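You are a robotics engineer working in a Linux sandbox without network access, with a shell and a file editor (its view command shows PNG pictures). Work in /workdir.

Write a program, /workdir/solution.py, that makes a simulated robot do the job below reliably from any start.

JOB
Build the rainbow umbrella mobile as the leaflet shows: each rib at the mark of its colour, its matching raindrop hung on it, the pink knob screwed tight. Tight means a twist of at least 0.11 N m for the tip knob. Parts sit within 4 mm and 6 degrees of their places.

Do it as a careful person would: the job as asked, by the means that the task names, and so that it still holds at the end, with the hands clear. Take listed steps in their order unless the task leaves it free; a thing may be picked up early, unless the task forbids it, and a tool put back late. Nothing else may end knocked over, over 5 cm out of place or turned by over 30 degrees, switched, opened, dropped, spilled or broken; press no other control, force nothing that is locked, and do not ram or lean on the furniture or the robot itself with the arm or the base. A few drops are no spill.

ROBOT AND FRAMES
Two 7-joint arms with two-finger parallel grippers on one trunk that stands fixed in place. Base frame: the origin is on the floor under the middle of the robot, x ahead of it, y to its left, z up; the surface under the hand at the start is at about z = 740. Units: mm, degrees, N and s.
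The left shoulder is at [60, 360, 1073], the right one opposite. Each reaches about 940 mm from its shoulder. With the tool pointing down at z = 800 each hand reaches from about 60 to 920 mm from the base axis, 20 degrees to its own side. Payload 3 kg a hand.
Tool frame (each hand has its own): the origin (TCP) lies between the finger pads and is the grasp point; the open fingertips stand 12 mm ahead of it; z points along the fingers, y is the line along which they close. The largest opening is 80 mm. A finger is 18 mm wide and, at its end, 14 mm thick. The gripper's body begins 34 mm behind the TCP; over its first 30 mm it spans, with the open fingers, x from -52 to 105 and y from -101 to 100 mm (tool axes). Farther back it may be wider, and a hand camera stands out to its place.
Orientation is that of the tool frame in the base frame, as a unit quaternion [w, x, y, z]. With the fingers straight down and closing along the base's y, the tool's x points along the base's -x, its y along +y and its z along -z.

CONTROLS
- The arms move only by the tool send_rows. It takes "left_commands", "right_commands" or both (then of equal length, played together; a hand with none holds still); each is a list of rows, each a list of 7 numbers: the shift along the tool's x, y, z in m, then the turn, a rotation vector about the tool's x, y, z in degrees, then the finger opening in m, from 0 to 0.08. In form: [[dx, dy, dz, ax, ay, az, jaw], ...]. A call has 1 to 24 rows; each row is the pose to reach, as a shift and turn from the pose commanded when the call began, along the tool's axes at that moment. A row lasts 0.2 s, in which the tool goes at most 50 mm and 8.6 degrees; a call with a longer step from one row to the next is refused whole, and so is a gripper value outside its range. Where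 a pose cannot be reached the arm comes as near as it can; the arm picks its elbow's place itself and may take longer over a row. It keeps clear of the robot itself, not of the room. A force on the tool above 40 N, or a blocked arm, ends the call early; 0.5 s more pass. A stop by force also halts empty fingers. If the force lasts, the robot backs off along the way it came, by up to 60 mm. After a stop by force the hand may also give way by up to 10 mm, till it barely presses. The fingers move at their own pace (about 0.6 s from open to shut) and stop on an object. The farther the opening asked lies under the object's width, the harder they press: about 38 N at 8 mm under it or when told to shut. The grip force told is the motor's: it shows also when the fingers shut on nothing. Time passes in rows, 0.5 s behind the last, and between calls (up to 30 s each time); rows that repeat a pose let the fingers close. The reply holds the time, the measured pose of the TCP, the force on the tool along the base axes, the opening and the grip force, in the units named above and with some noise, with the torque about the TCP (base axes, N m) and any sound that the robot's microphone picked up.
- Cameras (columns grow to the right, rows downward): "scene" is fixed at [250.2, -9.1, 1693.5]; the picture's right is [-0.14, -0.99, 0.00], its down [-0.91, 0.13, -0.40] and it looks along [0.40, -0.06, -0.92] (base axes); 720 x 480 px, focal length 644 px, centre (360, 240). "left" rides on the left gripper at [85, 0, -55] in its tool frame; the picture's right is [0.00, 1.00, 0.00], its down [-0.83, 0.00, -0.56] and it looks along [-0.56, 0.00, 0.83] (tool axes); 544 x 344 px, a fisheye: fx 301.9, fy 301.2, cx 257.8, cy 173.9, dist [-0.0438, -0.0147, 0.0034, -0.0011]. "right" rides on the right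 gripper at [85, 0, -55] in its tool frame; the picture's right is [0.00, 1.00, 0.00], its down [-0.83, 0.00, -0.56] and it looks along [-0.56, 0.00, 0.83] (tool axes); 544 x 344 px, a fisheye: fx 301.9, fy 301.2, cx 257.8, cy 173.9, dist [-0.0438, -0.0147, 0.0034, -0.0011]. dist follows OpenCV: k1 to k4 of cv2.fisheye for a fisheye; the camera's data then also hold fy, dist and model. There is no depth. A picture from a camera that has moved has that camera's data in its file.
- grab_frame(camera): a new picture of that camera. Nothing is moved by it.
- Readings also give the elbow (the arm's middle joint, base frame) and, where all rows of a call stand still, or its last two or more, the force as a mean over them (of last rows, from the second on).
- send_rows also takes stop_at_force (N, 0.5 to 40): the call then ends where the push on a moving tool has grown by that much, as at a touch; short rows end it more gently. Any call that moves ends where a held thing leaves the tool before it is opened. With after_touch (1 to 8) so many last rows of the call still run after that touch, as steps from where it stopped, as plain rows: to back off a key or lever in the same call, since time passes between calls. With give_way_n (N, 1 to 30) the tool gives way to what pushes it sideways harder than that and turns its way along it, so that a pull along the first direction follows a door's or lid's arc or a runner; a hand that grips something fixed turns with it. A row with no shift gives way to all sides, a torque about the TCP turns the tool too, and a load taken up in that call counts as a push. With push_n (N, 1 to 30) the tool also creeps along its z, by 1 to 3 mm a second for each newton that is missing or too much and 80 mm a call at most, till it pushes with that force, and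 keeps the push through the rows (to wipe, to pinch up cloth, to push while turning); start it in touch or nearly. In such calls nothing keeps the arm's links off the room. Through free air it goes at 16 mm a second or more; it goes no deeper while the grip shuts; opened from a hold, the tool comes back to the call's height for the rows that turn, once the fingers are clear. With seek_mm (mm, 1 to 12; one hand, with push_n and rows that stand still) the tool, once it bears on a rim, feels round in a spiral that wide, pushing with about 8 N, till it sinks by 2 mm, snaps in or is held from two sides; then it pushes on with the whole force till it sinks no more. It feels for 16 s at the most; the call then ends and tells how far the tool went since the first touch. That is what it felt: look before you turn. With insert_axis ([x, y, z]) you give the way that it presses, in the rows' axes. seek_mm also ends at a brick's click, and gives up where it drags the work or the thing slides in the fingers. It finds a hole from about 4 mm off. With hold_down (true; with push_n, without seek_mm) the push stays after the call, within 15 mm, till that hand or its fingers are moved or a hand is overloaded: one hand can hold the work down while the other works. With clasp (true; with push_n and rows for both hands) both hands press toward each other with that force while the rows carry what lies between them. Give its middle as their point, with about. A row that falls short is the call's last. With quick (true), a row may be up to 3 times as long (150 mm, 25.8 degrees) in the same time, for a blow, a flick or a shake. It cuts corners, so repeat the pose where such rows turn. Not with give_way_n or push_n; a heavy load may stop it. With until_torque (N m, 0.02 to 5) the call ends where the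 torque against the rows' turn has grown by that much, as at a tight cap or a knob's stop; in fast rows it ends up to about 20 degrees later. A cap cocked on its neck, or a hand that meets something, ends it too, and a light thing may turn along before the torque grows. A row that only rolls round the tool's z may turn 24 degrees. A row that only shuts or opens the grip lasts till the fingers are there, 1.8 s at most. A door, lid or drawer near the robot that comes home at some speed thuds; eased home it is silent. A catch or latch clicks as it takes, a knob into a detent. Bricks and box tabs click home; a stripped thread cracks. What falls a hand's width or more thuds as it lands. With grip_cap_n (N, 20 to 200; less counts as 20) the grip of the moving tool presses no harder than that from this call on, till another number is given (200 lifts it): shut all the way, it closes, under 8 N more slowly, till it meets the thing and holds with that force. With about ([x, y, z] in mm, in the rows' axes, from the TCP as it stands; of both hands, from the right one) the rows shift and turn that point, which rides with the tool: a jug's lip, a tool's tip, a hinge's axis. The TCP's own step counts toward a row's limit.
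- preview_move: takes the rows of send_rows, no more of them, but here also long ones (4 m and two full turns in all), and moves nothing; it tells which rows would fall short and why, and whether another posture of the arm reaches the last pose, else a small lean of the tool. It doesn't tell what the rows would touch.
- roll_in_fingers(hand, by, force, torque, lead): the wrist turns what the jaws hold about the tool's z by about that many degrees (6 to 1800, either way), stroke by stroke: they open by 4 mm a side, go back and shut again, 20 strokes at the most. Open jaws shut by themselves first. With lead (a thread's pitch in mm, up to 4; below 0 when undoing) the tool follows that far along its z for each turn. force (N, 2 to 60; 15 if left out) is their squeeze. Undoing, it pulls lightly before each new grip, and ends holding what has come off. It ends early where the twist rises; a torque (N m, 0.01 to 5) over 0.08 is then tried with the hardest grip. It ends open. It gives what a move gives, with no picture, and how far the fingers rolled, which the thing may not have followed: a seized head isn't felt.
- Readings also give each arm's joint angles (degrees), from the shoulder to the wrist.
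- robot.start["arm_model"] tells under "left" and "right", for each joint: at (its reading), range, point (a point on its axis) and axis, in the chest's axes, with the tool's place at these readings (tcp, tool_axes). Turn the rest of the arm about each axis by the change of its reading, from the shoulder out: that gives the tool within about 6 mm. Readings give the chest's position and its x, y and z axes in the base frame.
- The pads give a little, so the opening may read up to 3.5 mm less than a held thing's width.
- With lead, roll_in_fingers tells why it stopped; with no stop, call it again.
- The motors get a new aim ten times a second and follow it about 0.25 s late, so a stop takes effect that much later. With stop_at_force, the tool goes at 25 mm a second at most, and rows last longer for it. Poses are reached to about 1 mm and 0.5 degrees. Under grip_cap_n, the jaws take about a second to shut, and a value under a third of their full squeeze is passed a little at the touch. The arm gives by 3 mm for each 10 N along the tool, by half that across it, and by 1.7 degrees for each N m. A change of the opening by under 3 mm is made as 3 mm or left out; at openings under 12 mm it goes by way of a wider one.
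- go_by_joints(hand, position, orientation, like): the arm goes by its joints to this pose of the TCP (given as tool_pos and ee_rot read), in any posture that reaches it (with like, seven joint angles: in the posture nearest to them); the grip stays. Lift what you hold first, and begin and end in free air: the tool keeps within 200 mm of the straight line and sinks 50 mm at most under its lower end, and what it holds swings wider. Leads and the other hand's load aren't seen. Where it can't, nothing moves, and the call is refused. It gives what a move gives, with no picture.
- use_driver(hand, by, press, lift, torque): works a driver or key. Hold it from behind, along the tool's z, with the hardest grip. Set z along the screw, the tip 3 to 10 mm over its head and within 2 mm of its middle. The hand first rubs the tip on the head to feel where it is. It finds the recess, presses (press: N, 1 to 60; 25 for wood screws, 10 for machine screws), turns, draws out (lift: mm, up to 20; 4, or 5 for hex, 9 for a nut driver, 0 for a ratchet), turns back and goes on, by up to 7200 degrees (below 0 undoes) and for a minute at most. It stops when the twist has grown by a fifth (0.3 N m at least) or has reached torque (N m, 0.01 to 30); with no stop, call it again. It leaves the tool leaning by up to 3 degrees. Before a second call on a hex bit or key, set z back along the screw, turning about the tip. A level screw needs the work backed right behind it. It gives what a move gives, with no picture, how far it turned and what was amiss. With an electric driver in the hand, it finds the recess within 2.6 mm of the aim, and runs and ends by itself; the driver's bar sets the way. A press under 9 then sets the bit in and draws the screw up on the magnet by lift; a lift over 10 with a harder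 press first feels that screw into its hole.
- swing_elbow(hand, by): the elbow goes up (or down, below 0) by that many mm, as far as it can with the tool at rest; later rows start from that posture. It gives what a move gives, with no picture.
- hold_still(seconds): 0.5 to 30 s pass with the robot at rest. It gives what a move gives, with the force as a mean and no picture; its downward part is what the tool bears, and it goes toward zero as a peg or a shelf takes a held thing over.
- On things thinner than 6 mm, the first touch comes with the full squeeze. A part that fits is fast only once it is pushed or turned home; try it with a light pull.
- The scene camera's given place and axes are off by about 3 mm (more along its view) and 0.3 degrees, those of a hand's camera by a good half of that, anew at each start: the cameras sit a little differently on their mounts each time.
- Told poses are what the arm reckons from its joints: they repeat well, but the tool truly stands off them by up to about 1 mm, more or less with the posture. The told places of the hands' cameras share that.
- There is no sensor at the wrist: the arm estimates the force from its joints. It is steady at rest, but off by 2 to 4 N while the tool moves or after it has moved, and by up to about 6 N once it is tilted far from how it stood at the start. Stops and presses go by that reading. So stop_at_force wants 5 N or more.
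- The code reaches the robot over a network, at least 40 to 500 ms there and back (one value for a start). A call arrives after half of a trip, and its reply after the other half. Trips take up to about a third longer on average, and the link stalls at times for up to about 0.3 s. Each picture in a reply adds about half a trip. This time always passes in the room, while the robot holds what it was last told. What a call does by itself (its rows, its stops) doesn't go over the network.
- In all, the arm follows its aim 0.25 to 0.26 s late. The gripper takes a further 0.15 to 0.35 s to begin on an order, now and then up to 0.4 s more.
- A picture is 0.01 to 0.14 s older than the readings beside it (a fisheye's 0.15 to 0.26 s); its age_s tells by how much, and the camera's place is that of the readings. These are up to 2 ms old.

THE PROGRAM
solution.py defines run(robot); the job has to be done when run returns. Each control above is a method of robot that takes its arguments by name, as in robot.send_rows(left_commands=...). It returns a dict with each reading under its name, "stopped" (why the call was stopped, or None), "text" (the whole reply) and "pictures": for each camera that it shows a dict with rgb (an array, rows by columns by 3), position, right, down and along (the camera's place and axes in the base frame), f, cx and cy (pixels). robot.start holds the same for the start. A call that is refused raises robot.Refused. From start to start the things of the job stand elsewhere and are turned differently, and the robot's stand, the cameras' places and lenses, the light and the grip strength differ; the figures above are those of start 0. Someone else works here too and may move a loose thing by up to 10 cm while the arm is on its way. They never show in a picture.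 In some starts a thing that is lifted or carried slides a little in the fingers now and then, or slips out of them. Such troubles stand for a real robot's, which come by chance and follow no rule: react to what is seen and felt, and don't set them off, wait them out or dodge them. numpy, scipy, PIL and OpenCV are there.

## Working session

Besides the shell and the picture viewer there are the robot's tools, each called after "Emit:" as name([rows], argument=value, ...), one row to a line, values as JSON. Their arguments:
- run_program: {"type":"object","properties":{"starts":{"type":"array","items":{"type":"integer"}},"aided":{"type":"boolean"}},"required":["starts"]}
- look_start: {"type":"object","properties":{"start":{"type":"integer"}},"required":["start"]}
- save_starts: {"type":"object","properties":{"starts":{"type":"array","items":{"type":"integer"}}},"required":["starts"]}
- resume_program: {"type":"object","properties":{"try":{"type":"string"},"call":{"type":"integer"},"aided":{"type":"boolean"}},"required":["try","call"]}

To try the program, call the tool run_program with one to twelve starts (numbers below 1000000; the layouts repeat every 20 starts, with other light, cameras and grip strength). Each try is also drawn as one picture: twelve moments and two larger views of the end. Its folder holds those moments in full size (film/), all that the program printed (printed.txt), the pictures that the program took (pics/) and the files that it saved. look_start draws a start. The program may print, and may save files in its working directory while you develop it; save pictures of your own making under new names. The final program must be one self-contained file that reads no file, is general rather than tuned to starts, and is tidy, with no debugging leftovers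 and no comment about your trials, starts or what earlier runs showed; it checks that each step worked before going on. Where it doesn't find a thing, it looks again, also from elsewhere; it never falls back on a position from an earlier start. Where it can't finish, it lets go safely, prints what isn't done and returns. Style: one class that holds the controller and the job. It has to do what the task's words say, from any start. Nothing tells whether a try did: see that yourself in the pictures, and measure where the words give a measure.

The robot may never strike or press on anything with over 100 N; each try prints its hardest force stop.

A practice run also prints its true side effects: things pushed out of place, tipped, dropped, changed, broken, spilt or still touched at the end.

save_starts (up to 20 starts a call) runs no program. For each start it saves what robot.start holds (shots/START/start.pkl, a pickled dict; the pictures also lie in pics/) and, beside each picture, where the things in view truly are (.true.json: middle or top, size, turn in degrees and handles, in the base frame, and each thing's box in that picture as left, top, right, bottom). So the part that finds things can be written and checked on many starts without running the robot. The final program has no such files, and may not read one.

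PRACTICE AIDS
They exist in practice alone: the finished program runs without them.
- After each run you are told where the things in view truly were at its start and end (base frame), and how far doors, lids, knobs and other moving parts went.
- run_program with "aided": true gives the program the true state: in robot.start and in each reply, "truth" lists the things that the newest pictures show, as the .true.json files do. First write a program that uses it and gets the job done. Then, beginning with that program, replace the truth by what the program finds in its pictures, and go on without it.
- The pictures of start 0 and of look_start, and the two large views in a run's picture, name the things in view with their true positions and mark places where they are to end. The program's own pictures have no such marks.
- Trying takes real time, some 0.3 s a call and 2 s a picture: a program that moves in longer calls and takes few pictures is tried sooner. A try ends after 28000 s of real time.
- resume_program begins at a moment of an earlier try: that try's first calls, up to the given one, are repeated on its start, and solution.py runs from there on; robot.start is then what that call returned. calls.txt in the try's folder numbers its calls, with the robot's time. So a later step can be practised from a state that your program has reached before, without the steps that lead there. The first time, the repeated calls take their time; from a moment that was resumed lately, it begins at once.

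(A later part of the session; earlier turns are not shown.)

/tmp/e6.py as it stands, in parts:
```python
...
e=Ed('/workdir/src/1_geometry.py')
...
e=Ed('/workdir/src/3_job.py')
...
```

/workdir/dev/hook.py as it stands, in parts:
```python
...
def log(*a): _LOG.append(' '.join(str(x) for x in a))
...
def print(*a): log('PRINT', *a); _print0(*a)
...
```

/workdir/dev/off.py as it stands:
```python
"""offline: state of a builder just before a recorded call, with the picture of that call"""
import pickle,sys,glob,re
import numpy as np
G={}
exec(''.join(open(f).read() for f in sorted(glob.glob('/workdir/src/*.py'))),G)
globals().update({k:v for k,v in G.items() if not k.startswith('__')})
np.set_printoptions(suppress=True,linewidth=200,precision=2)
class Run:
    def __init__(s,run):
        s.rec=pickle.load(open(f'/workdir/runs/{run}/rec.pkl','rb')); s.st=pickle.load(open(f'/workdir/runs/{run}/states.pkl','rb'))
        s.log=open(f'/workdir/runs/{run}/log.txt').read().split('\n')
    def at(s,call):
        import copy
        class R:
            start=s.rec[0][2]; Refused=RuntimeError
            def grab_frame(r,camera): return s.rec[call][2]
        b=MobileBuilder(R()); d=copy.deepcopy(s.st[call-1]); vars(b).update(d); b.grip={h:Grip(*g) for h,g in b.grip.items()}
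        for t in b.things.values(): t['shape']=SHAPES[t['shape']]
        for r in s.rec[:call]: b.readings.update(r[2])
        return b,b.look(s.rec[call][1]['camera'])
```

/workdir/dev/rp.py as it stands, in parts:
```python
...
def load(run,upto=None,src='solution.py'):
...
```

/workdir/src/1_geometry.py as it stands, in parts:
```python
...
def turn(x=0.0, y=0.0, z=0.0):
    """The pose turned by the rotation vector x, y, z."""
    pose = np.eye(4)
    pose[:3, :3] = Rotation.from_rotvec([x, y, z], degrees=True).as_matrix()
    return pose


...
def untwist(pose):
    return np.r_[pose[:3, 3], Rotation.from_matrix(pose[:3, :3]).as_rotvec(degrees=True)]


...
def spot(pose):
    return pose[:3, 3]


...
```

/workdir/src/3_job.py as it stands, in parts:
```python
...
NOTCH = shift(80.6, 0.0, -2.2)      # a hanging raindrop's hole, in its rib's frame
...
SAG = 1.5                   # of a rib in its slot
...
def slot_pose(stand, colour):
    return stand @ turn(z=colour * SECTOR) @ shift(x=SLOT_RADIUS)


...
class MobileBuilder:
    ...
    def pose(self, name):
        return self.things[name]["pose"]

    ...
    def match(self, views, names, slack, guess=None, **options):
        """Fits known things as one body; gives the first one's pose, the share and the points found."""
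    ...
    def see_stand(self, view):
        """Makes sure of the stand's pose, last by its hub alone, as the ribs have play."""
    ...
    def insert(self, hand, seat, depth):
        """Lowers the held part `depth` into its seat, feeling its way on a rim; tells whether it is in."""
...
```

```bash
cd /workdir; cat > dev/var.py <<'E'
import sys,glob,numpy as np
np.set_printoptions(suppress=True,precision=1,linewidth=220)
D={}
for f in sorted(glob.glob('runs/'+sys.argv[1]+'*/log.txt')):
    for l in open(f):
        if l.startswith('VAR'):
            p=l.split(); D.setdefault(p[1],[]).append([float(x) for x in p[3:]])
for k,A in sorted(D.items()):
    A=np.array(A); ask=np.linalg.norm(A[:,3:6],axis=1)
    print(k,len(A),'askew>4.8: %d'%(ask>4.8).sum(),'yaw rms %.1f'%np.sqrt((A[:,11]**2).mean()),'rad %.1f+-%.1f'%(A[:,12].mean(),A[:,12].std()),'rad0 %.1f'%A[:,6].mean(),'push %.1f+-%.1f'%(A[:,1].mean(),A[:,1].std()))
    print('   yaw',np.sort(abs(A[:,11]))[::-1][:10]); print('   rad',np.sort(A[:,12])[[0,1,2,3,-4,-3,-2,-1]], 'push',np.sort(A[:,1])[:5])
E
python3 dev/var.py 043; for s in 605 609; do grep -n -B3 "PRINT" runs/043_start$s/log.txt | grep -v "fit\|^--" | sed 's/  */ /g' | cut -c1-210; done
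```

```text
B 27 askew>4.8: 1 yaw rms 2.2 rad 1.6+-0.5 rad0 1.9 push -0.2+-0.4
   yaw [7.2 4.  3.9 3.9 3.1 3.1 2.  1.9 1.8 1.2]
   rad [0.6 0.8 0.9 0.9 2.2 2.3 2.3 2.4] push [-0.8 -0.7 -0.7 -0.6 -0.5]
C 28 askew>4.8: 0 yaw rms 1.6 rad 0.7+-1.0 rad0 1.0 push -0.4+-0.9
   yaw [3.8 3.1 2.5 2.4 2.3 2.3 2.  1.9 1.9 1.6]
   rad [-1.  -0.9 -0.8 -0.8  1.9  2.   2.3  2.4] push [-3.4 -2.2 -1.4 -1.4 -1.1]
D 28 askew>4.8: 2 yaw rms 1.7 rad 1.4+-1.0 rad0 1.7 push -0.4+-0.6
   yaw [5.3 5.3 1.7 1.6 1.6 1.4 1.3 1.2 1.1 1. ]
   rad [-2.5  0.3  0.3  0.5  2.3  2.3  2.4  2.5] push [-1.7 -1.5 -1.2 -1.1 -1.1]
G 28 askew>4.8: 5 yaw rms 2.7 rad 0.2+-1.0 rad0 0.4 push 0.1+-0.6
   yaw [6.4 5.3 4.5 3.6 3.2 3.1 3.1 3.1 2.9 2.9]
   rad [-1.6 -1.6 -1.5 -1.3  1.1  1.6  2.1  2.5] push [-0.6 -0.6 -0.5 -0.5 -0.5]
H 28 askew>4.8: 2 yaw rms 2.5 rad -0.4+-1.2 rad0 0.2 push 0.1+-0.5
   yaw [7.8 6.6 3.7 3.  2.4 2.3 2.1 2.1 1.9 1.9]
   rad [-2.8 -2.5 -2.2 -1.8  1.1  1.4  1.4  2.5] push [-0.9 -0.6 -0.5 -0.5 -0.4]
O 28 askew>4.8: 2 yaw rms 2.8 rad 1.9+-0.6 rad0 2.1 push -0.4+-0.8
   yaw [10.8  6.5  4.7  2.7  2.6  1.8  1.8  1.7  1.6  1.6]
   rad [0.4 0.5 0.8 1.1 2.5 2.5 2.5 2.5] push [-2.4 -2.3 -1.8 -1.4 -1.1]
921-VAR B green 1 -0.65 -0.02 -1.63 1.33 0.99 2.2 0.61 -1.12 -2.8 0.54 1.23 2.0 1.01 -0.81 0.91
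922-#545 send r 4 p [660.8 26.9 917.8] F [ 1.4 -3.5 -0.6] M -0.11 w 21.8 t 1208.8 
923:PRINT green raindrop: the right hand did not get where it should
947-VAR C green 1 1.37 0.01 -1.52 0.09 -3.25 0.24 0.26 -1.17 -1.13 0.22 -3.15 0.48 -0.24 -0.52 0.95
948-#562 send r 4 p [660.6 26.3 918.8] F [ 0.3 -2.2 0.3] M 0.01 w 21.8 t 1236.9 
949:PRINT green raindrop: the right hand did not get where it should
995-VAR H green 1 0.64 0.23 -0.2 1.28 -0.04 1.14 0.52 -1.18 -0.96 0.66 0.14 1.01 0.77 -1.08 0.92
996-#593 send r 4 p [661.8 26.6 911.4] F [ 2.2 -3.2 -1. ] M -0.21 w 21.8 t 1289.0 
997:PRINT green raindrop: the right hand did not get where it should
999-#595 send r 6 p [661.9 26.5 915.2] F [ 2.2 -3.3 -0.7] M -0.09 w 30.0 t 1291.8 
1000-#596 send r 6 p [661.1 24.7 931. ] F [ 1.9 -3.4 -1. ] M -0.21 w 30.0 t 1293.3 
1001-#597 send r 3 p [659.4 24.5 945.5] F [ 2.5 -1.7 -1.1] M -0.33 w 30.0 t 1294.6 
1002:PRINT green raindrop: the right hand did not get where it should
1227-#718 send r 8 {'stop_at_force': 7.0} p [682.9 -12.3 856.7] F [2. 1.8 0.1] M 0.03 w 4.0 t 1550.2 
1228-#719 send r 2 p [683.1 -12.3 856.2] F [3. 2.3 0.6] M 0.04 w 11.9 t 1551.7 
1229-#720 send r 5 p [691.6 -11.3 879.5] F [0.5 2.2 0.1] M 0.23 w 21.8 t 1553.2 
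1230:PRINT blue raindrop: the right hand did not get where it should
1232-#722 send r 6 p [692. -11.6 884.1] F [ 0.5 1.4 -1.1] M 0.01 w 29.7 t 1556.2 
1233-#723 send r 9 p [690. -12.7 910.1] F [ 1.9 1.2 -0.6] M 0.19 w 29.7 t 1557.9 
1234-#724 send r 4 p [688.1 -13.9 946.5] F [ 1.5 0.3 -1.2] M 0.04 w 29.7 t 1559.4 
1235:PRINT blue raindrop: the right hand did not get where it should
1250:PRINT blue raindrop: the blue raindrop does not hang on its rib
1297-VAR C blue 1 -1.36 -0.01 -2.11 1.31 -0.08 1.24 0.42 -0.49 -3.03 0.65 -0.17 0.9 1.16 -1.3 0.98
1298-#757 send r 4 p [690.9 -13.3 915.5] F [ 1.6 0. -1. ] M 0.18 w 21.8 t 1625.3 
1299:PRINT blue raindrop: the right hand did not get where it should
1353-VAR H blue 1 -0.45 -0.02 -2.01 1.47 -1.96 0.27 0.17 -0.54 -3.14 0.7 -1.9 -0.09 0.94 -1.16 0.92
1354-#788 send r 4 p [690.4 -12.8 931.3] F [ 0.3 -0.1 -0.5] M 0.07 w 21.8 t 1681.0 
1355:PRINT blue raindrop: the right hand did not get where it should
1447-VAR C purple 0 -0.39 0.15 -2.23 1.02 -0.75 1.49 0.39 -0.73 -2.63 0.55 -0.68 1.32 0.69 -0.96 0.96
1448-#838 send r 4 p [632.2 76.1 917.2] F [ 1.8 1.8 -1.8] M -0.01 w 21.8 t 1775.1 
1449:PRINT purple raindrop: the right hand did not get where it should
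1495-VAR H purple 1 -0.18 0.21 -1.26 2.73 -2.47 1.12 0.36 -0.34 -5.09 0.56 -1.61 0.54 1.75 0.39 0.62
1496-#869 send r 4 p [634.5 73. 921.7] F [ 0.4 1.4 -0.1] M 0.02 w 21.8 t 1825.8 
1497:PRINT purple raindrop: the right hand did not get where it should
1568-===== <lambda> mobile
1569-===== leave hands
1570-#912 send r 4 p [633.5 76.5 916.5] F [-0.5 2.5 -1.1] M 0.18 w 21.8 t 1901.5 
1571:PRINT hands: the right hand did not get where it should
1576-#917 send r 12 p [ 542.7 -159.6 1024.8] F [ 2.4 1.9 -3.1] M 0.12 w 30.0 t 1911.1 
1577-#918 send r 11 p [ 473.7 -347.3 1078.4] F [ 0.8 1.8 -1.2] M 0.08 w 30.0 t 1914.2 STOP stopped in row 11 (right hand): the arm was blocked; the commanded pose is now the measure
1578- text: the right forearm leant on something, up to 21 N
1579:PRINT hands: the right hand did not get where it should
```

```bash
cd /workdir; grep -n "limit at 40\|leant\|blocked" runs/043_start60[59]/log.txt | sed 's/  */ /g' | cut -c1-260; dev/L 043_start609 '^#716 ' '^#745 ' 170; dev/L 043_start609 '^#905 ' NEVER 200; python3 - <<'E'
import pickle,numpy as np
for run,ids in (('043_start609',[717,718,720,721,722,723,724,725,726,727,728,909,910,912,913,914,915,916,917,918,919]),('043_start605',[543,545,546,547,548,549,593,594,595,596,597,598,599,600])):
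    rec=pickle.load(open(f'runs/{run}/rec.pkl','rb'))
    for k in ids:
        if k<len(rec) and 'right_joint angles' in rec[k][2]: print(run[-3:],k,rec[k][0][:4],rec[k][2]['right_joint angles'],rec[k][2]['right_elbow'])
E
```

```text
runs/043_start605/log.txt:498:#294 send r 2 p [ 485. -122.5 858.3] F [-0.3 0.4 0.9] M 0.13 w 11.8 t 758.5 STOP stopped in row 1 (right hand): the force on the tool passed its limit at 40 N (the reading
runs/043_start609/log.txt:1577:#918 send r 11 p [ 473.7 -347.3 1078.4] F [ 0.8 1.8 -1.2] M 0.08 w 30.0 t 1914.2 STOP stopped in row 11 (right hand): the arm was blocked; the commanded pose is now the measure
runs/043_start609/log.txt:1578: text: the right forearm leant on something, up to 21 N
#716 send r 21 f7 p [683.8 -11.3 865.2] F [-0.1 2.1 -0.4] w 4.0 t 1547.1 
#717 picture right
#718 send r 8 f7 p [682.9 -12.3 856.7] F [2. 1.8 0.1] w 4.0 t 1550.2 
#719 send r 2 p [683.1 -12.3 856.2] F [3. 2.3 0.6] w 11.9 t 1551.7 
#720 send r 5 p [691.6 -11.3 879.5] F [0.5 2.2 0.1] w 21.8 t 1553.2 
PRINT blue raindrop: the right hand did not get where it should
#721 send r 2 p [691.6 -11.5 879.8] F [0.6 2.2 0.2] w 29.7 t 1554.9 
#722 send r 6 p [692. -11.6 884.1] F [ 0.5 1.4 -1.1] w 29.7 t 1556.2 
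#723 send r 9 p [690. -12.7 910.1] F [ 1.9 1.2 -0.6] w 29.7 t 1557.9 
#724 send r 4 p [688.1 -13.9 946.5] F [ 1.5 0.3 -1.2] w 29.7 t 1559.4 
PRINT blue raindrop: the right hand did not get where it should
#725 send r 2 p [688.1 -14. 946.6] F [ 1.5 0.4 -1.3] w 38.0 t 1560.9 
#726 send r 6 p [688.1 -14.1 950.2] F [ 0.4 1.1 -1.5] w 38.0 t 1562.2 
#727 send r 3 p [686.9 -15.3 958.7] F [ 1.2 2.4 -2. ] w 38.0 t 1563.8 
#728 send r 3 p [695.1 -9.3 959.5] F [ 1.8 0.6 -0.1] w 15.8 t 1565.3 
#729 send r 4 p [694.4 -9.8 894.8] F [ 2.1 1.5 -0.9] w 15.8 t 1567.0 
#730 picture right
PRINT blue raindrop: the blue raindrop does not hang on its rib
#731 send r 2 p [694.4 -9.8 895. ] F [ 2.1 1.4 -0.8] w 23.8 t 1571.2 
#732 send r 6 p [703.5 -8.5 923.8] F [ 1.3 1.4 -1.5] w 23.8 t 1573.3 
#733 send r 5 p [703.4 -9.1 959.9] F [1.8 0.5 0.2] w 23.8 t 1575.2 
#734 send r 21 p [637.8 11.4 964.6] F [ 1.2 -0.1 0.5] w 79.9 t 1580.4 
#735 go_b r 0 p [637.7 11.8 964.6] F [ 0.7 0.6 -0.7] w 79.9 t 1581.8 
#736 picture right
#737 send r 12 p [638. -40.6 964.9] F [ 1.7 1.7 -0.7] w 79.9 t 1585.7 
#738 picture right
#739 send r 12 p [688.6 -49.2 965.1] F [ 0.6 1.7 -0.4] w 79.9 t 1589.6 
#740 go_b r 0 p [688.4 -48.9 964.8] F [ 1.8 0.4 -0.2] w 79.9 t 1591.1 
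#741 picture right
#742 send r 12 p [706.6 -1.4 965.3] F [1. 1.3 0.2] w 79.9 t 1595.0 
#743 go_b r 0 p [706.7 -1.5 965.5] F [1.2 0.8 0. ] w 79.9 t 1596.4 
#744 picture right
#745 send r 17 p [694.3 -11.3 958.8] F [ 0.9 2.1 -0.7] w 16.2 t 1603.3 
#905 send r 8 f8 p [629.1 68. 858.1] F [ 0. 1.6 -1.3] w 11.9 t 1891.0 
#906 send r 2 p [629.3 67.8 858.5] F [ 0.1 2.1 -1.5] w 4.0 t 1892.7 
#907 send r 4 f7 p [628.9 68.6 861. ] F [ 0.1 1. -1.1] w 4.0 t 1894.3 
#908 send r 5 f7 p [629. 67.5 857. ] F [ 0.5 0.7 -2. ] w 4.0 t 1896.2 
#909 send r 2 p [628.9 67.6 857. ] F [ 0.4 0.7 -2.2] w 11.9 t 1897.9 
#910 send r 5 p [635.4 78. 887. ] F [ 2.2 0.3 -1.8] w 21.8 t 1899.6 
#911 picture right
VAR B purple 1 0.14 0.13 -1.84 1.31 0.22 1.76 0.54 -0.8 -2.42 0.66 0.27 1.54 0.95 -1.15 0.94
===== <lambda> mobile
===== leave hands
#912 send r 4 p [633.5 76.5 916.5] F [-0.5 2.5 -1.1] w 21.8 t 1901.5 
PRINT hands: the right hand did not get where it should
#913 send r 2 p [633.4 76.8 916.7] F [-0.3 2.2 -1.3] w 30.0 t 1903.2 
#914 send r 6 p [633.2 76.8 920. ] F [ 0.9 2.5 -1.5] w 30.0 t 1904.5 
#915 send r 6 p [631.4 76. 944.3] F [ 1.8 2. -2. ] w 30.0 t 1906.2 
#916 send r 3 p [630.4 74.6 958.4] F [ 0. 1.2 -1.6] w 30.0 t 1907.8 
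#917 send r 12 p [ 542.7 -159.6 1024.8] F [ 2.4 1.9 -3.1] w 30.0 t 1911.1 
#918 send r 11 p [ 473.7 -347.3 1078.4] F [ 0.8 1.8 -1.2] w 30.0 t 1914.2 STOP the arm was blocked; the commanded pose is now the measure
 text: the right forearm leant on something, up to 21 N
PRINT hands: the right hand did not get where it should
609 718 send [22.3, 65.1, 10.7, 45.2, -2.1, 92.4, -69.2] [351.0, -223.9, 1131.9]
609 720 send [23.6, 71.7, 10.5, 29.6, -2.2, 101.4, -69.4] [352.1, -216.2, 1095.2]
609 721 send [23.6, 71.7, 10.5, 29.6, -2.2, 101.4, -69.4] [352.1, -216.2, 1095.2]
609 722 send [23.8, 72.7, 10.3, 27.1, -2.1, 102.8, -69.5] [352.0, -215.0, 1090.1]
609 723 send [24.4, 72.7, 9.5, 23.2, -1.3, 106.6, -69.4] [351.0, -213.0, 1089.0]
609 724 send [24.3, 69.0, 9.2, 24.6, -0.8, 108.5, -69.2] [349.9, -215.0, 1110.0]
609 725 send [24.2, 69.0, 9.2, 24.6, -0.8, 108.5, -69.2] [349.9, -215.0, 1110.0]
609 726 send [24.2, 68.3, 9.3, 25.4, -0.8, 108.4, -69.2] [350.0, -215.1, 1114.0]
609 727 send [23.9, 66.5, 9.3, 27.5, -0.7, 108.2, -69.1] [349.1, -217.1, 1125.0]
609 728 send [22.9, 54.1, 9.0, 50.0, -1.3, 91.8, -68.9] [335.1, -230.0, 1191.9]
609 909 send [42.8, 63.5, -7.9, 47.9, -0.7, 90.9, -110.8] [302.0, -150.9, 1141.1]
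609 910 send [41.7, 71.6, -7.5, 28.6, -0.7, 101.9, -110.9] [310.2, -151.1, 1095.1]
609 912 send [41.9, 69.4, -8.1, 28.3, -0.3, 104.4, -111.2] [308.9, -152.1, 1107.8]
609 913 send [41.9, 69.4, -8.1, 28.3, -0.3, 104.4, -111.2] [308.9, -152.1, 1107.8]
609 914 send [41.7, 71.1, -8.3, 24.6, -0.1, 106.3, -111.3] [311.2, -152.0, 1097.9]
609 915 send [42.0, 67.9, -8.4, 26.9, -0.2, 107.1, -111.5] [309.0, -152.8, 1115.9]
609 916 send [41.8, 67.7, -8.3, 25.2, -0.3, 108.8, -111.7] [309.0, -152.9, 1117.1]
609 917 send [46.1, 3.5, -22.1, 120.0, -4.9, 65.5, -40.7] [149.0, -312.1, 1384.1]
609 918 send [30.8, -26.4, -26.7, 141.6, -13.2, 63.1, 9.8] [14.9, -430.1, 1389.1]
605 543 send [29.4, 72.1, 9.1, 27.3, -5.3, 104.3, -83.9] [337.0, -189.1, 1093.0]
605 545 send [29.6, 69.9, 8.2, 27.0, -4.4, 106.8, -83.9] [336.8, -189.1, 1105.1]
605 546 send [29.6, 69.9, 8.3, 27.0, -4.4, 106.8, -83.9] [336.8, -189.1, 1105.1]
605 547 send [29.7, 70.4, 8.0, 25.5, -4.3, 107.6, -84.1] [337.1, -189.1, 1102.1]
605 548 send [30.7, 66.3, 3.6, 30.8, -0.2, 106.3, -84.8] [333.9, -191.0, 1125.0]
605 549 send [32.0, 69.0, -0.8, 22.4, 3.5, 111.8, -85.4] [336.0, -189.0, 1109.0]
605 593 send [30.6, 71.5, 4.7, 24.7, -1.2, 107.2, -85.1] [336.9, -188.1, 1095.0]
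605 594 send [30.6, 71.4, 4.7, 24.8, -1.2, 107.2, -85.1] [337.0, -188.1, 1096.0]
605 595 send [30.6, 70.0, 4.3, 26.9, -0.9, 106.4, -85.2] [337.0, -189.1, 1103.7]
605 596 send [30.5, 68.6, 4.4, 27.2, -0.9, 107.6, -85.1] [336.0, -190.0, 1112.0]
605 597 send [30.6, 67.0, 4.1, 28.0, -0.6, 108.3, -85.1] [335.2, -191.1, 1120.9]
605 598 send [30.6, 67.0, 4.1, 28.0, -0.6, 108.3, -85.1] [335.2, -191.1, 1120.9]
605 599 send [30.7, 68.2, 3.9, 25.4, -0.4, 109.6, -85.2] [336.0, -190.1, 1113.9]
605 600 send [30.8, 68.8, 4.0, 22.6, -0.5, 111.7, -85.1] [335.9, -188.9, 1111.0]
```

```bash
cd /workdir; cat > dev/elb.py <<'E'
import pickle,sys,glob,numpy as np
for run in sorted(sum((glob.glob('runs/'+a+'*') for a in sys.argv[1:]),[])):
    try: rec=pickle.load(open(run+'/rec.pkl','rb'))
    except Exception: continue
    out=''
    for h,s in (('right',-1),('left',1)):
        E=[(s*r[2][h+'_elbow'][1],k,r[2][h+'_elbow'],r[2][h+'_joint angles'][:3],r[2][h+'_tool_pos']) for k,r in enumerate(rec) if h+'_elbow' in r[2] and k]
        m=max(E,key=lambda e:(e[0],-e[1])); out+=f' | {h[0]} #{m[1]} e{np.round(m[2]).astype(int)} j{np.round(m[3]).astype(int)} p{np.round(m[4]).astype(int)}'
    print(run[5:],out)
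E
python3 dev/elb.py 042 034 043; grep -l "leant" runs/*/log.txt | tail -12; dev/L 043_start605 '^#290 ' '^#297 ' 170
```

```text
034_start610  | r #33 e[ 295 -387 1298] j[-9 32  7] p[ 662 -378  814] | l #6 e[-139  365 1332] j[  2 -52   2] p[ 339  339 1132]
034_start611  | r #1 e[   4 -374 1395] j[  6 -25  -5] p[ 470 -355 1080] | l #184 e[-121  477 1319] j[ 27 -55 -17] p[ 340  340 1130]
034_start612  | r #32 e[ 340 -408 1234] j[-11  46   5] p[ 711 -431  755] | l #189 e[-119  476 1320] j[ 26 -55 -17] p[ 342  341 1128]
034_start613  | r #1 e[   5 -370 1395] j[  5 -24  -4] p[ 470 -355 1080] | l #6 e[-139  384 1331] j[  6 -52  -2] p[ 340  340 1130]
034_start614  | r #266 e[ 318 -391 1271] j[-9 38  7] p[ 715 -388  822] | l #168 e[-134  419 1329] j[ 14 -53  -7] p[ 340  340 1131]
034_start615  | r #71 e[   6 -380 1394] j[  9 -24  -8] p[ 471 -356 1080] | l #193 e[-139  394 1330] j[  8 -53  -3] p[ 339  339 1130]
034_start616  | r #232 e[ 299 -400 1292] j[-8 33 -4] p[ 591 -480  756] | l #410 e[-114  494 1315] j[ 30 -56 -20] p[ 339  339 1132]
034_start617  | r #20 e[ 295 -418 1292] j[-14  33   1] p[ 590 -482  755] | l #188 e[-119  487 1315] j[ 29 -56 -18] p[ 338  340 1128]
034_start618  | r #52 e[   5 -382 1394] j[ 10 -25  -9] p[ 470 -356 1080] | l #197 e[-114  493 1315] j[ 30 -56 -20] p[ 340  340 1130]
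034_start619  | r #437 e[   4 -371 1395] j[  5 -24  -4] p[ 470 -355 1080] | l #235 e[-131  417 1331] j[ 14 -52  -7] p[ 342  341 1130]
042_start600  | r #105 e[   6 -384 1394] j[ 10 -24  -9] p[ 472 -357 1081] | l #179 e[-122  471 1321] j[ 25 -55 -16] p[ 340  339 1130]
042_start601  | r #48 e[   6 -387 1394] j[ 12 -25 -10] p[ 471 -356 1080] | l #327 e[-139  392 1330] j[  8 -53  -3] p[ 339  340 1130]
042_start602  | r #21 e[ 296 -416 1292] j[-14  33   1] p[ 591 -482  756] | l #65 e[-114  502 1310] j[ 32 -57 -20] p[ 338  339 1129]
042_start603  | r #64 e[   6 -380 1395] j[  9 -24  -8] p[ 472 -356 1080] | l #215 e[-128  448 1326] j[ 20 -54 -12] p[ 341  340 1130]
042_start604  | r #64 e[  59 -400 1397] j[ 42 -19 -21] p[ 485 -131 1096] | l #231 e[-126  466 1320] j[ 24 -55 -15] p[ 339  340 1129]
042_start605  | r #36 e[   4 -381 1394] j[  9 -25  -8] p[ 469 -356 1081] | l #195 e[-137  390 1332] j[  8 -52  -3] p[ 340  340 1129]
042_start606  | r #57 e[   5 -405 1392] j[ 19 -26 -17] p[ 469 -356 1080] | l #202 e[-138  395 1331] j[  9 -52  -4] p[ 340  340 1130]
042_start608  | r #38 e[   5 -377 1394] j[  8 -25  -7] p[ 470 -357 1081] | l #175 e[-123  468 1321] j[ 25 -54 -16] p[ 341  340 1129]
042_start609  | r #35 e[   4 -379 1394] j[  8 -25  -7] p[ 470 -356 1081] | l #508 e[-137  396 1331] j[  9 -52  -3] p[ 340  339 1131]
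043_start602  | r #30 e[ 296 -414 1292] j[-13  33   0] p[ 591 -480  756] | l #200 e[-136  410 1329] j[ 12 -53  -6] p[ 339  340 1130]
043_start605  | r #878 e[   9 -424 1389] j[ 27 -27 -24] p[ 470 -356 1080] | l #194 e[-138  389 1331] j[  7 -52  -2] p[ 341  340 1130]
043_start606  | r #48 e[   6 -381 1394] j[ 10 -24  -8] p[ 470 -356 1080] | l #190 e[-136  399 1331] j[ 10 -52  -4] p[ 341  339 1132]
043_start609  | r #918 e[  15 -430 1389] j[ 31 -26 -27] p[ 474 -347 1078] | l #7 e[-139  367 1332] j[  2 -52   1] p[ 341  341 1130]
runs/012_start116/log.txt
runs/015_start201/log.txt
runs/016_start310/log.txt
runs/016_start318/log.txt
runs/016_start319/log.txt
runs/019_start3/log.txt
runs/021_start0/log.txt
runs/021_start1/log.txt
runs/024_start0/log.txt
runs/043_start609/log.txt
#290 send r 8 f8 p [ 485.6 -123. 859.8] F [0.4 0.9 4.6] w 12.0 t 752.2 
#291 send r 2 p [ 484.7 -123.3 857.8] F [0.3 1.9 2.9] w 3.8 t 753.7 
#292 send r 3 f7 p [ 485.8 -123.1 858.1] F [0. 1.4 0.5] w 3.8 t 755.2 
#293 send r 5 f7 p [ 485.2 -122.3 857.9] F [0.4 1.6 1.2] w 3.8 t 757.2 STOP the force on the tool changed by as much as was asked; the 
#294 send r 2 p [ 485. -122.5 858.3] F [-0.3 0.4 0.9] w 11.8 t 758.5 STOP the force on the tool passed its limit at 40 N (the reading
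#295 send r 5 p [ 478.4 -132.2 896.2] F [ 0.6 -0.2 -1.2] w 21.8 t 760.4 
#296 picture right
VAR O red 1 -1.81 0.08 2.01 1.14 -0.85 2.51 -0.05 -0.45 2.48 0.69 -0.8 2.39 -0.38 -0.79 0.98
#297 send r 4 p [ 478.8 -132. 959.8] F [ 1.3 -0.5 -1.3] w 21.8 t 762.8 
```

View /workdir/runs/043_start609/film.png

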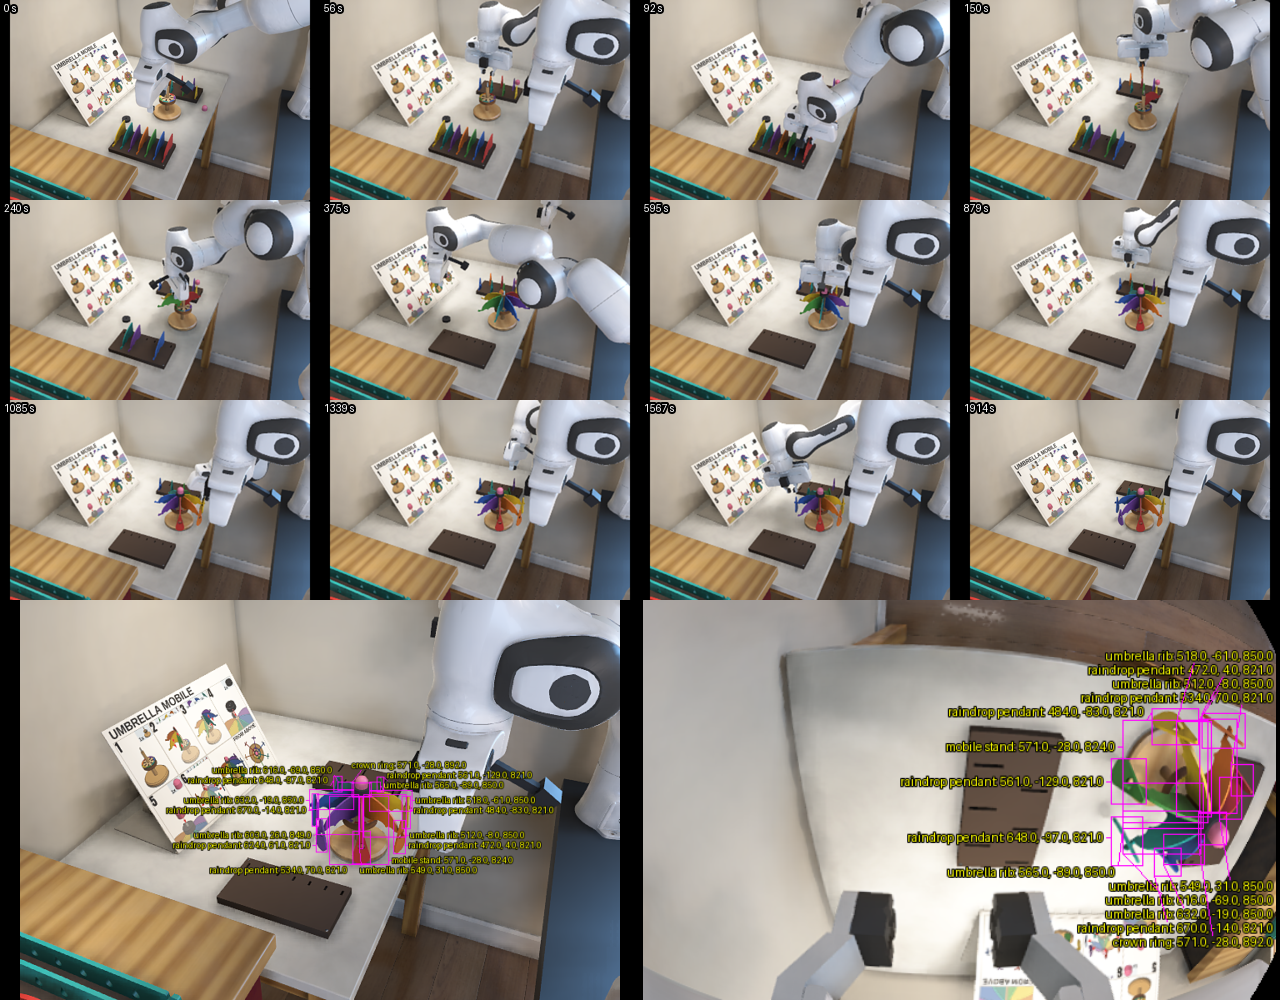

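```bash
cd /workdir; for f in $(grep -l "leant" runs/*/log.txt); do echo $f $(grep -h "leant" $f | sed 's/.*text: //' | cut -c1-70 | sort | uniq -c | head -2); done; python3 - <<'E'
import pickle,glob,numpy as np
np.set_printoptions(suppress=True,precision=0,linewidth=200)
for h in ('right','left'):
  rows=[]
  for run in sorted(glob.glob('runs/042*')+glob.glob('runs/034*')):
    try: rec=pickle.load(open(run+'/rec.pkl','rb'))
    except Exception: continue
    P=[(k,np.array(r[2][h+'_tool_pos']),np.array(r[2][h+'_joint angles']),r[2][h+'_elbow']) for k,r in enumerate(rec) if r[0]=='send_rows' and h+'_commands' in r[1]]
    for i,(k,p,j,e) in enumerate(P):
        if i>2 and (abs(p[2]-1080)<4 and abs(p[0]-470)<5 if h=='right' else abs(p[2]-1130)<4 and abs(p[0]-340)<5):
            rows.append((abs(j[2]),run[-3:],k,P[i-2][1],P[i-2][2][:3],P[i-1][1],P[i-1][2][:3],j[:3],e[1]))
  rows.sort(key=lambda r:-r[0]); print(h,len(rows),np.percentile([r[0] for r in rows],[50,75,90]))
  for r in rows[:8]: print(*r[1:])
E
```

```text
runs/012_start116/log.txt 1 the right forearm leant on something, up to 29 N | stops so far: 1 1 the right forearm leant on something, up to 48 N | hardest press of ba
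runs/015_start201/log.txt 1 the right forearm leant on something, up to 23 N
runs/016_start310/log.txt 1 the right forearm leant on something, up to 58 N
runs/016_start318/log.txt 1 the right forearm leant on something, up to 34 N
runs/016_start319/log.txt 1 the right forearm leant on something, up to 43 N
runs/019_start3/log.txt 1 the right forearm leant on something, up to 47 N
runs/021_start0/log.txt 1 the right forearm leant on something, up to 24 N | hardest press of ba 1 the right forearm leant on something, up to 46 N
runs/021_start1/log.txt 1 the right forearm leant on something, up to 18 N 1 the right forearm leant on something, up to 25 N
runs/024_start0/log.txt 1 the right forearm leant on something, up to 14 N 1 the right forearm leant on something, up to 28 N
runs/043_start609/log.txt 1 the right forearm leant on something, up to 21 N
right 49 [ 6.  8. 11.]
606 57 [549. -37. 938.] [38. 16. -4.] [549. -37. 960.] [38. 14. -4.] [ 19. -26. -17.] -405.0
616 363 [ 589. -257. 1020.] [16.  2. -5.] [ 589. -257. 1025.] [16.  1. -5.] [  4. -23. -16.] -386.8
602 49 [ 589. -136.  938.] [23. 14.  0.] [ 589. -136.  960.] [22. 12.  0.] [  3. -23. -16.] -384.9
617 49 [ 589. -137.  939.] [21. 14.  2.] [ 589. -137.  960.] [21. 12.  2.] [  0. -23. -13.] -379.0
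614 24 [ 588. -137.  938.] [16. 14.  7.] [ 588. -138.  960.] [16. 12.  7.] [ -0. -23. -12.] -377.2
604 51 [500. -86. 938.] [27.  6.  5.] [500. -87. 961.] [26.  4.  5.] [  5. -25. -11.] -381.0
601 48 [550. -35. 938.] [29. 16.  4.] [550. -35. 961.] [29. 14.  5.] [ 12. -25. -10.] -386.8
616 335 [ 595. -204.  965.] [22.  9. -5.] [ 528. -342. 1027.] [ 13. -11. -10.] [ -3. -22. -10.] -372.0
left 37 [ 6. 12. 18.]
602 65 [ 585.  -88. 1008.] [40. 28.  0.] [ 589.  -17. 1020.] [ 46.  21. -12.] [ 32. -57. -20.] 502.1
616 410 [557. -92. 965.] [ 60.  29. -21.] [ 546. -143.  965.] [ 58.  33. -15.] [ 30. -56. -20.] 493.9
618 197 [528. -85. 935.] [48. 25. -5.] [528. -85. 960.] [48. 23. -5.] [ 30. -56. -20.] 493.0
617 188 [ 558. -188.  936.] [49. 43. -2.] [ 558. -188.  960.] [49. 41. -2.] [ 29. -56. -18.] 487.0
612 189 [ 562. -139.  936.] [46. 36. -2.] [ 563. -139.  961.] [46. 34. -2.] [ 26. -55. -17.] 475.9
611 184 [577. -91. 935.] [41. 32. -0.] [577. -91. 960.] [41. 30. -0.] [ 27. -55. -17.] 477.0
600 179 [525. -92. 935.] [43. 26.  1.] [526. -91. 960.] [43. 24.  1.] [ 25. -55. -16.] 471.0
608 175 [582. -82. 935.] [38. 32.  2.] [582. -82. 961.] [38. 30.  2.] [ 25. -54. -16.] 468.2
```

```bash
cd /workdir; cat > /tmp/b.py <<'E'
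import sys; sys.path.insert(0,'dev')
from off import *
for run,col in (('042_start605','red'),('042_start603','orange'),('034_start611','orange'),('034_start616','orange'),('042_start605','teal'),('042_start606','teal')):
    R=Run(run); nm=col+' rib'
    L=R.log; i=next(k for k,l in enumerate(L) if l.startswith(f'===== hang_raindrop {col}'))
    pics=[int(l.split()[0][1:]) for l in L[i:i+60] if ' picture ' in l][1:3]
    for call in pics:
        b,v=R.at(call)
        if call==pics[0]: b.see_stand(v)
        slot=slot_pose(b.pose('stand'),b.things[nm]['tone']); out=''
        for r in (2,0.5,0.15):
            p,s,n=b.match([v],[nm],[1,1,0.1,r,0.15,2],slot@turn(y=SAG),reaches=(12,8,5,3,2,2))
            out+=f' | {untwist(inv(slot)@p)[[0,1,3,5]]} notch {spot(inv(slot)@p@NOTCH)[:2]-[80.6,0]} {s:.2f}'
        print(run[-3:],col,call,out)
E
python3 /tmp/b.py; grep -n "ring" runs/043_start602/log.txt | head -24 | cut -c1-150
```

```text
605 red 260  | [-0.87  0.22  0.36  0.98] notch [-0.96  1.62] 0.97 | [-0.87  0.15  0.24  1.01] notch [-0.97  1.59] 0.97 | [-0.87  0.05  0.06  1.06] notch [-0.97  1.54] 0.97
605 red 262  | [-0.67  0.48  5.59  0.9 ] notch [-0.77  2.06] 0.59 | [-0.86 -0.03  0.31  1.17] notch [-0.96  1.62] 0.74 | [-0.88 -0.16  0.06  1.24] notch [-0.98  1.59] 0.74
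603 orange 301  | [-0.69 -0.3  -0.47  0.51] notch [-0.78  0.39] 0.96 | [-0.7  -0.14 -0.27  0.41] notch [-0.79  0.42] 0.97 | [-0.72  0.04 -0.04  0.3 ] notch [-0.81  0.45] 0.96
603 orange 303  | [-0.69  1.06 -6.15  0.54] notch [-0.77  1.48] 0.63 | [-0.75  1.4  -0.56  0.5 ] notch [-0.84  2.07] 0.73 | [-0.64  1.62 -0.03  0.32] notch [-0.73  2.06] 0.63
611 orange 286  | [ 0.16 -0.05  0.35  0.4 ] notch [0.07 0.53] 0.89 | [ 0.15 -0.18  0.17  0.48] notch [0.07 0.5 ] 0.89 | [ 0.15 -0.29  0.03  0.54] notch [0.06 0.47] 0.89
611 orange 288  | [ 0.68  0.79 -5.49  0.54] notch [0.59 1.24] 0.64 | [ 0.67  1.15 -0.23  0.42] notch [0.59 1.73] 0.67 | [ 0.67  1.25 -0.03  0.35] notch [0.58 1.74] 0.68
616 orange 441  | [-0.49  0.03  0.25  0.23] notch [-0.57  0.36] 0.80 | [-0.49 -0.06  0.14  0.28] notch [-0.58  0.34] 0.79 | [-0.49 -0.15  0.03  0.33] notch [-0.58  0.32] 0.79
616 orange 443  | [-0.58 -0.05  5.31  0.16] notch [-0.66  0.47] 0.61 | [-0.53 -4.39  0.79  3.25] notch [-0.74  0.23] 0.47 | [-0.64 -0.58  0.06  0.41] notch [-0.73 -0.01] 0.71
605 teal 396  | [-0.91  0.39  0.37 -0.07] notch [-0.99  0.32] 0.95 | [-0.92  0.3   0.22 -0.01] notch [-1.01  0.29] 0.96 | [-0.94  0.19  0.04  0.05] notch [-1.02  0.27] 0.96
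605 teal 398  | [-0.12  0.1   1.45 -0.47] notch [-0.21 -0.48] 0.78 | [-0.29 -0.17  0.77 -0.35] notch [-0.37 -0.62] 0.83 | [-0.49 -0.11  0.04 -0.5 ] notch [-0.58 -0.81] 0.65
606 teal 380  | [-0.73 -0.11 -0.41  0.05] notch [-0.81 -0.07] 0.98 | [-0.84  0.01 -0.24 -0.04] notch [-0.92 -0.06] 0.96 | [-1.02  0.21 -0.03 -0.2 ] notch [-1.11 -0.07] 0.95
606 teal 382  | [-0.33 -0.17 -1.54  0.52] notch [-0.42  0.47] 0.83 | [-0.42  0.02 -0.6   0.47] notch [-0.5   0.66] 0.73 | [-0.46  0.21 -0.03  0.36] notch [-0.55  0.71] 0.67
24:   fit12 ring 8 x1 v4 d [ 0.24 -1.71 -0.    0.   -0.   -0.  ] share 0.52 n 170 at [626.2 -31.7 740.   -0.   -0.    0. ]
25:   fit13 ring 8 x1 v4 d [-5.77  4.37 -0.01 -0.   -0.    0.  ] share 0.21 n 46 at [864.2   4.4 740.    0.   -0.   -0. ]
26:   fit14 ring 8 x1 v4 d [-16.36  11.2    0.    -0.    -0.    -0.  ] share 0.28 n 71 at [ 687.6 -212.8  740.    -0.    -0.    -0. ]
27:   fit15 ring 8 x1 v4 d [ 0.31  2.36  0.01  0.   -0.   -0.  ] share 0.21 n 56 at [840.3 -85.6 740.   -0.   -0.    0. ]
28:   fit16 ring 8 x1 v4 d [ 5.91  3.84  0.03 -0.    0.    0.  ] share 0.22 n 72 at [ 543.9 -156.2  740.     0.     0.    -0. ]
29:   fit17 ring 8 x1 v4 d [-6.27 -9.13  0.02  0.   -0.    0.  ] share 0.34 n 73 at [ 695.7 -203.1  740.     0.    -0.     0. ]
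30:   fit18 ring 8 x1 v4 d [-9.31 -6.14 -0.04  0.    0.   -0.  ] share 0.19 n 63 at [648.7 265.9 740.   -0.    0.    0. ]
31:   fit19 ring 8 x1 v4 d [-4.56 -0.04 -0.    0.    0.    0.  ] share 0.73 n 19 at [769.4  60.  740.    0.    0.    0. ]
32:PRINT table: the ring was not found
53:   fit30 ring 8 x1 v4 d [ 0.27 -3.47 -0.08 -0.   -0.    0.  ] share 0.71 n 234 at [626.3 -31.5 739.9   0.   -0.   -0. ]
54:   fit31 ring 8 x1 v4 d [-18.21  -0.05   0.    -0.    -0.     0.  ] share 0.18 n 43 at [891.8  13.9 740.    0.   -0.   -0. ]
55:   fit32 ring 8 x1 v4 d [-3.89 -6.06 -0.01  0.   -0.   -0.  ] share 0.23 n 76 at [654.1 265.9 740.   -0.   -0.    0. ]
56:   fit33 ring 8 x1 v4 d [-3.73 -0.95  0.01  0.    0.    0.  ] share 0.17 n 57 at [ 534.3 -160.9  740.     0.     0.     0. ]
57:   fit34 ring 8 x1 v4 d [ 9.71  1.02  0.01 -0.    0.   -0.  ] share 0.25 n 65 at [813.7 -35.  740.   -0.    0.   -0. ]
58:   fit35 ring 8 x1 v4 d [ 8.06 -2.12  0.01  0.   -0.    0.  ] share 0.24 n 54 at [842.1 -84.1 740.    0.   -0.    0. ]
59:   fit36 ring 8 x1 v4 d [-8.48  3.93  0.03  0.   -0.01  0.  ] share 0.00 n 0 at [ 741.5 -320.1  740.     0.    -0.     0. ]
60:   fit37 ring 8 x1 v4 d [15.08  8.46 -0.01 -0.    0.   -0.  ] share 0.34 n 65 at [ 695.1 -203.5  740.    -0.     0.    -0. ]
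78:===== clear_site ring
84:   fit43 ring 8 x1 v1 d [-1.63  1.21  0.22  0.    0.   -0.  ] share 0.96 n 79 at [624.6 -30.3 740.2   0.    0.    0. ]
348:===== put_ring ring
354:   fit111 ring 8 x1 v1 d [ 0.47  0.13  0.16  0.01 -0.   -0.  ] share 0.96 n 79 at [ 710.7 -480.5  740.2    0.2   -0.     0. ]
377:   fit120 ring 8 x1 v1 d [ 0.15 -0.13  0.75  0.31 -0.39  0.  ] share 0.49 n 38 at [ 593.6 -134.5  887.3   90.    -0.4    0.4]
```

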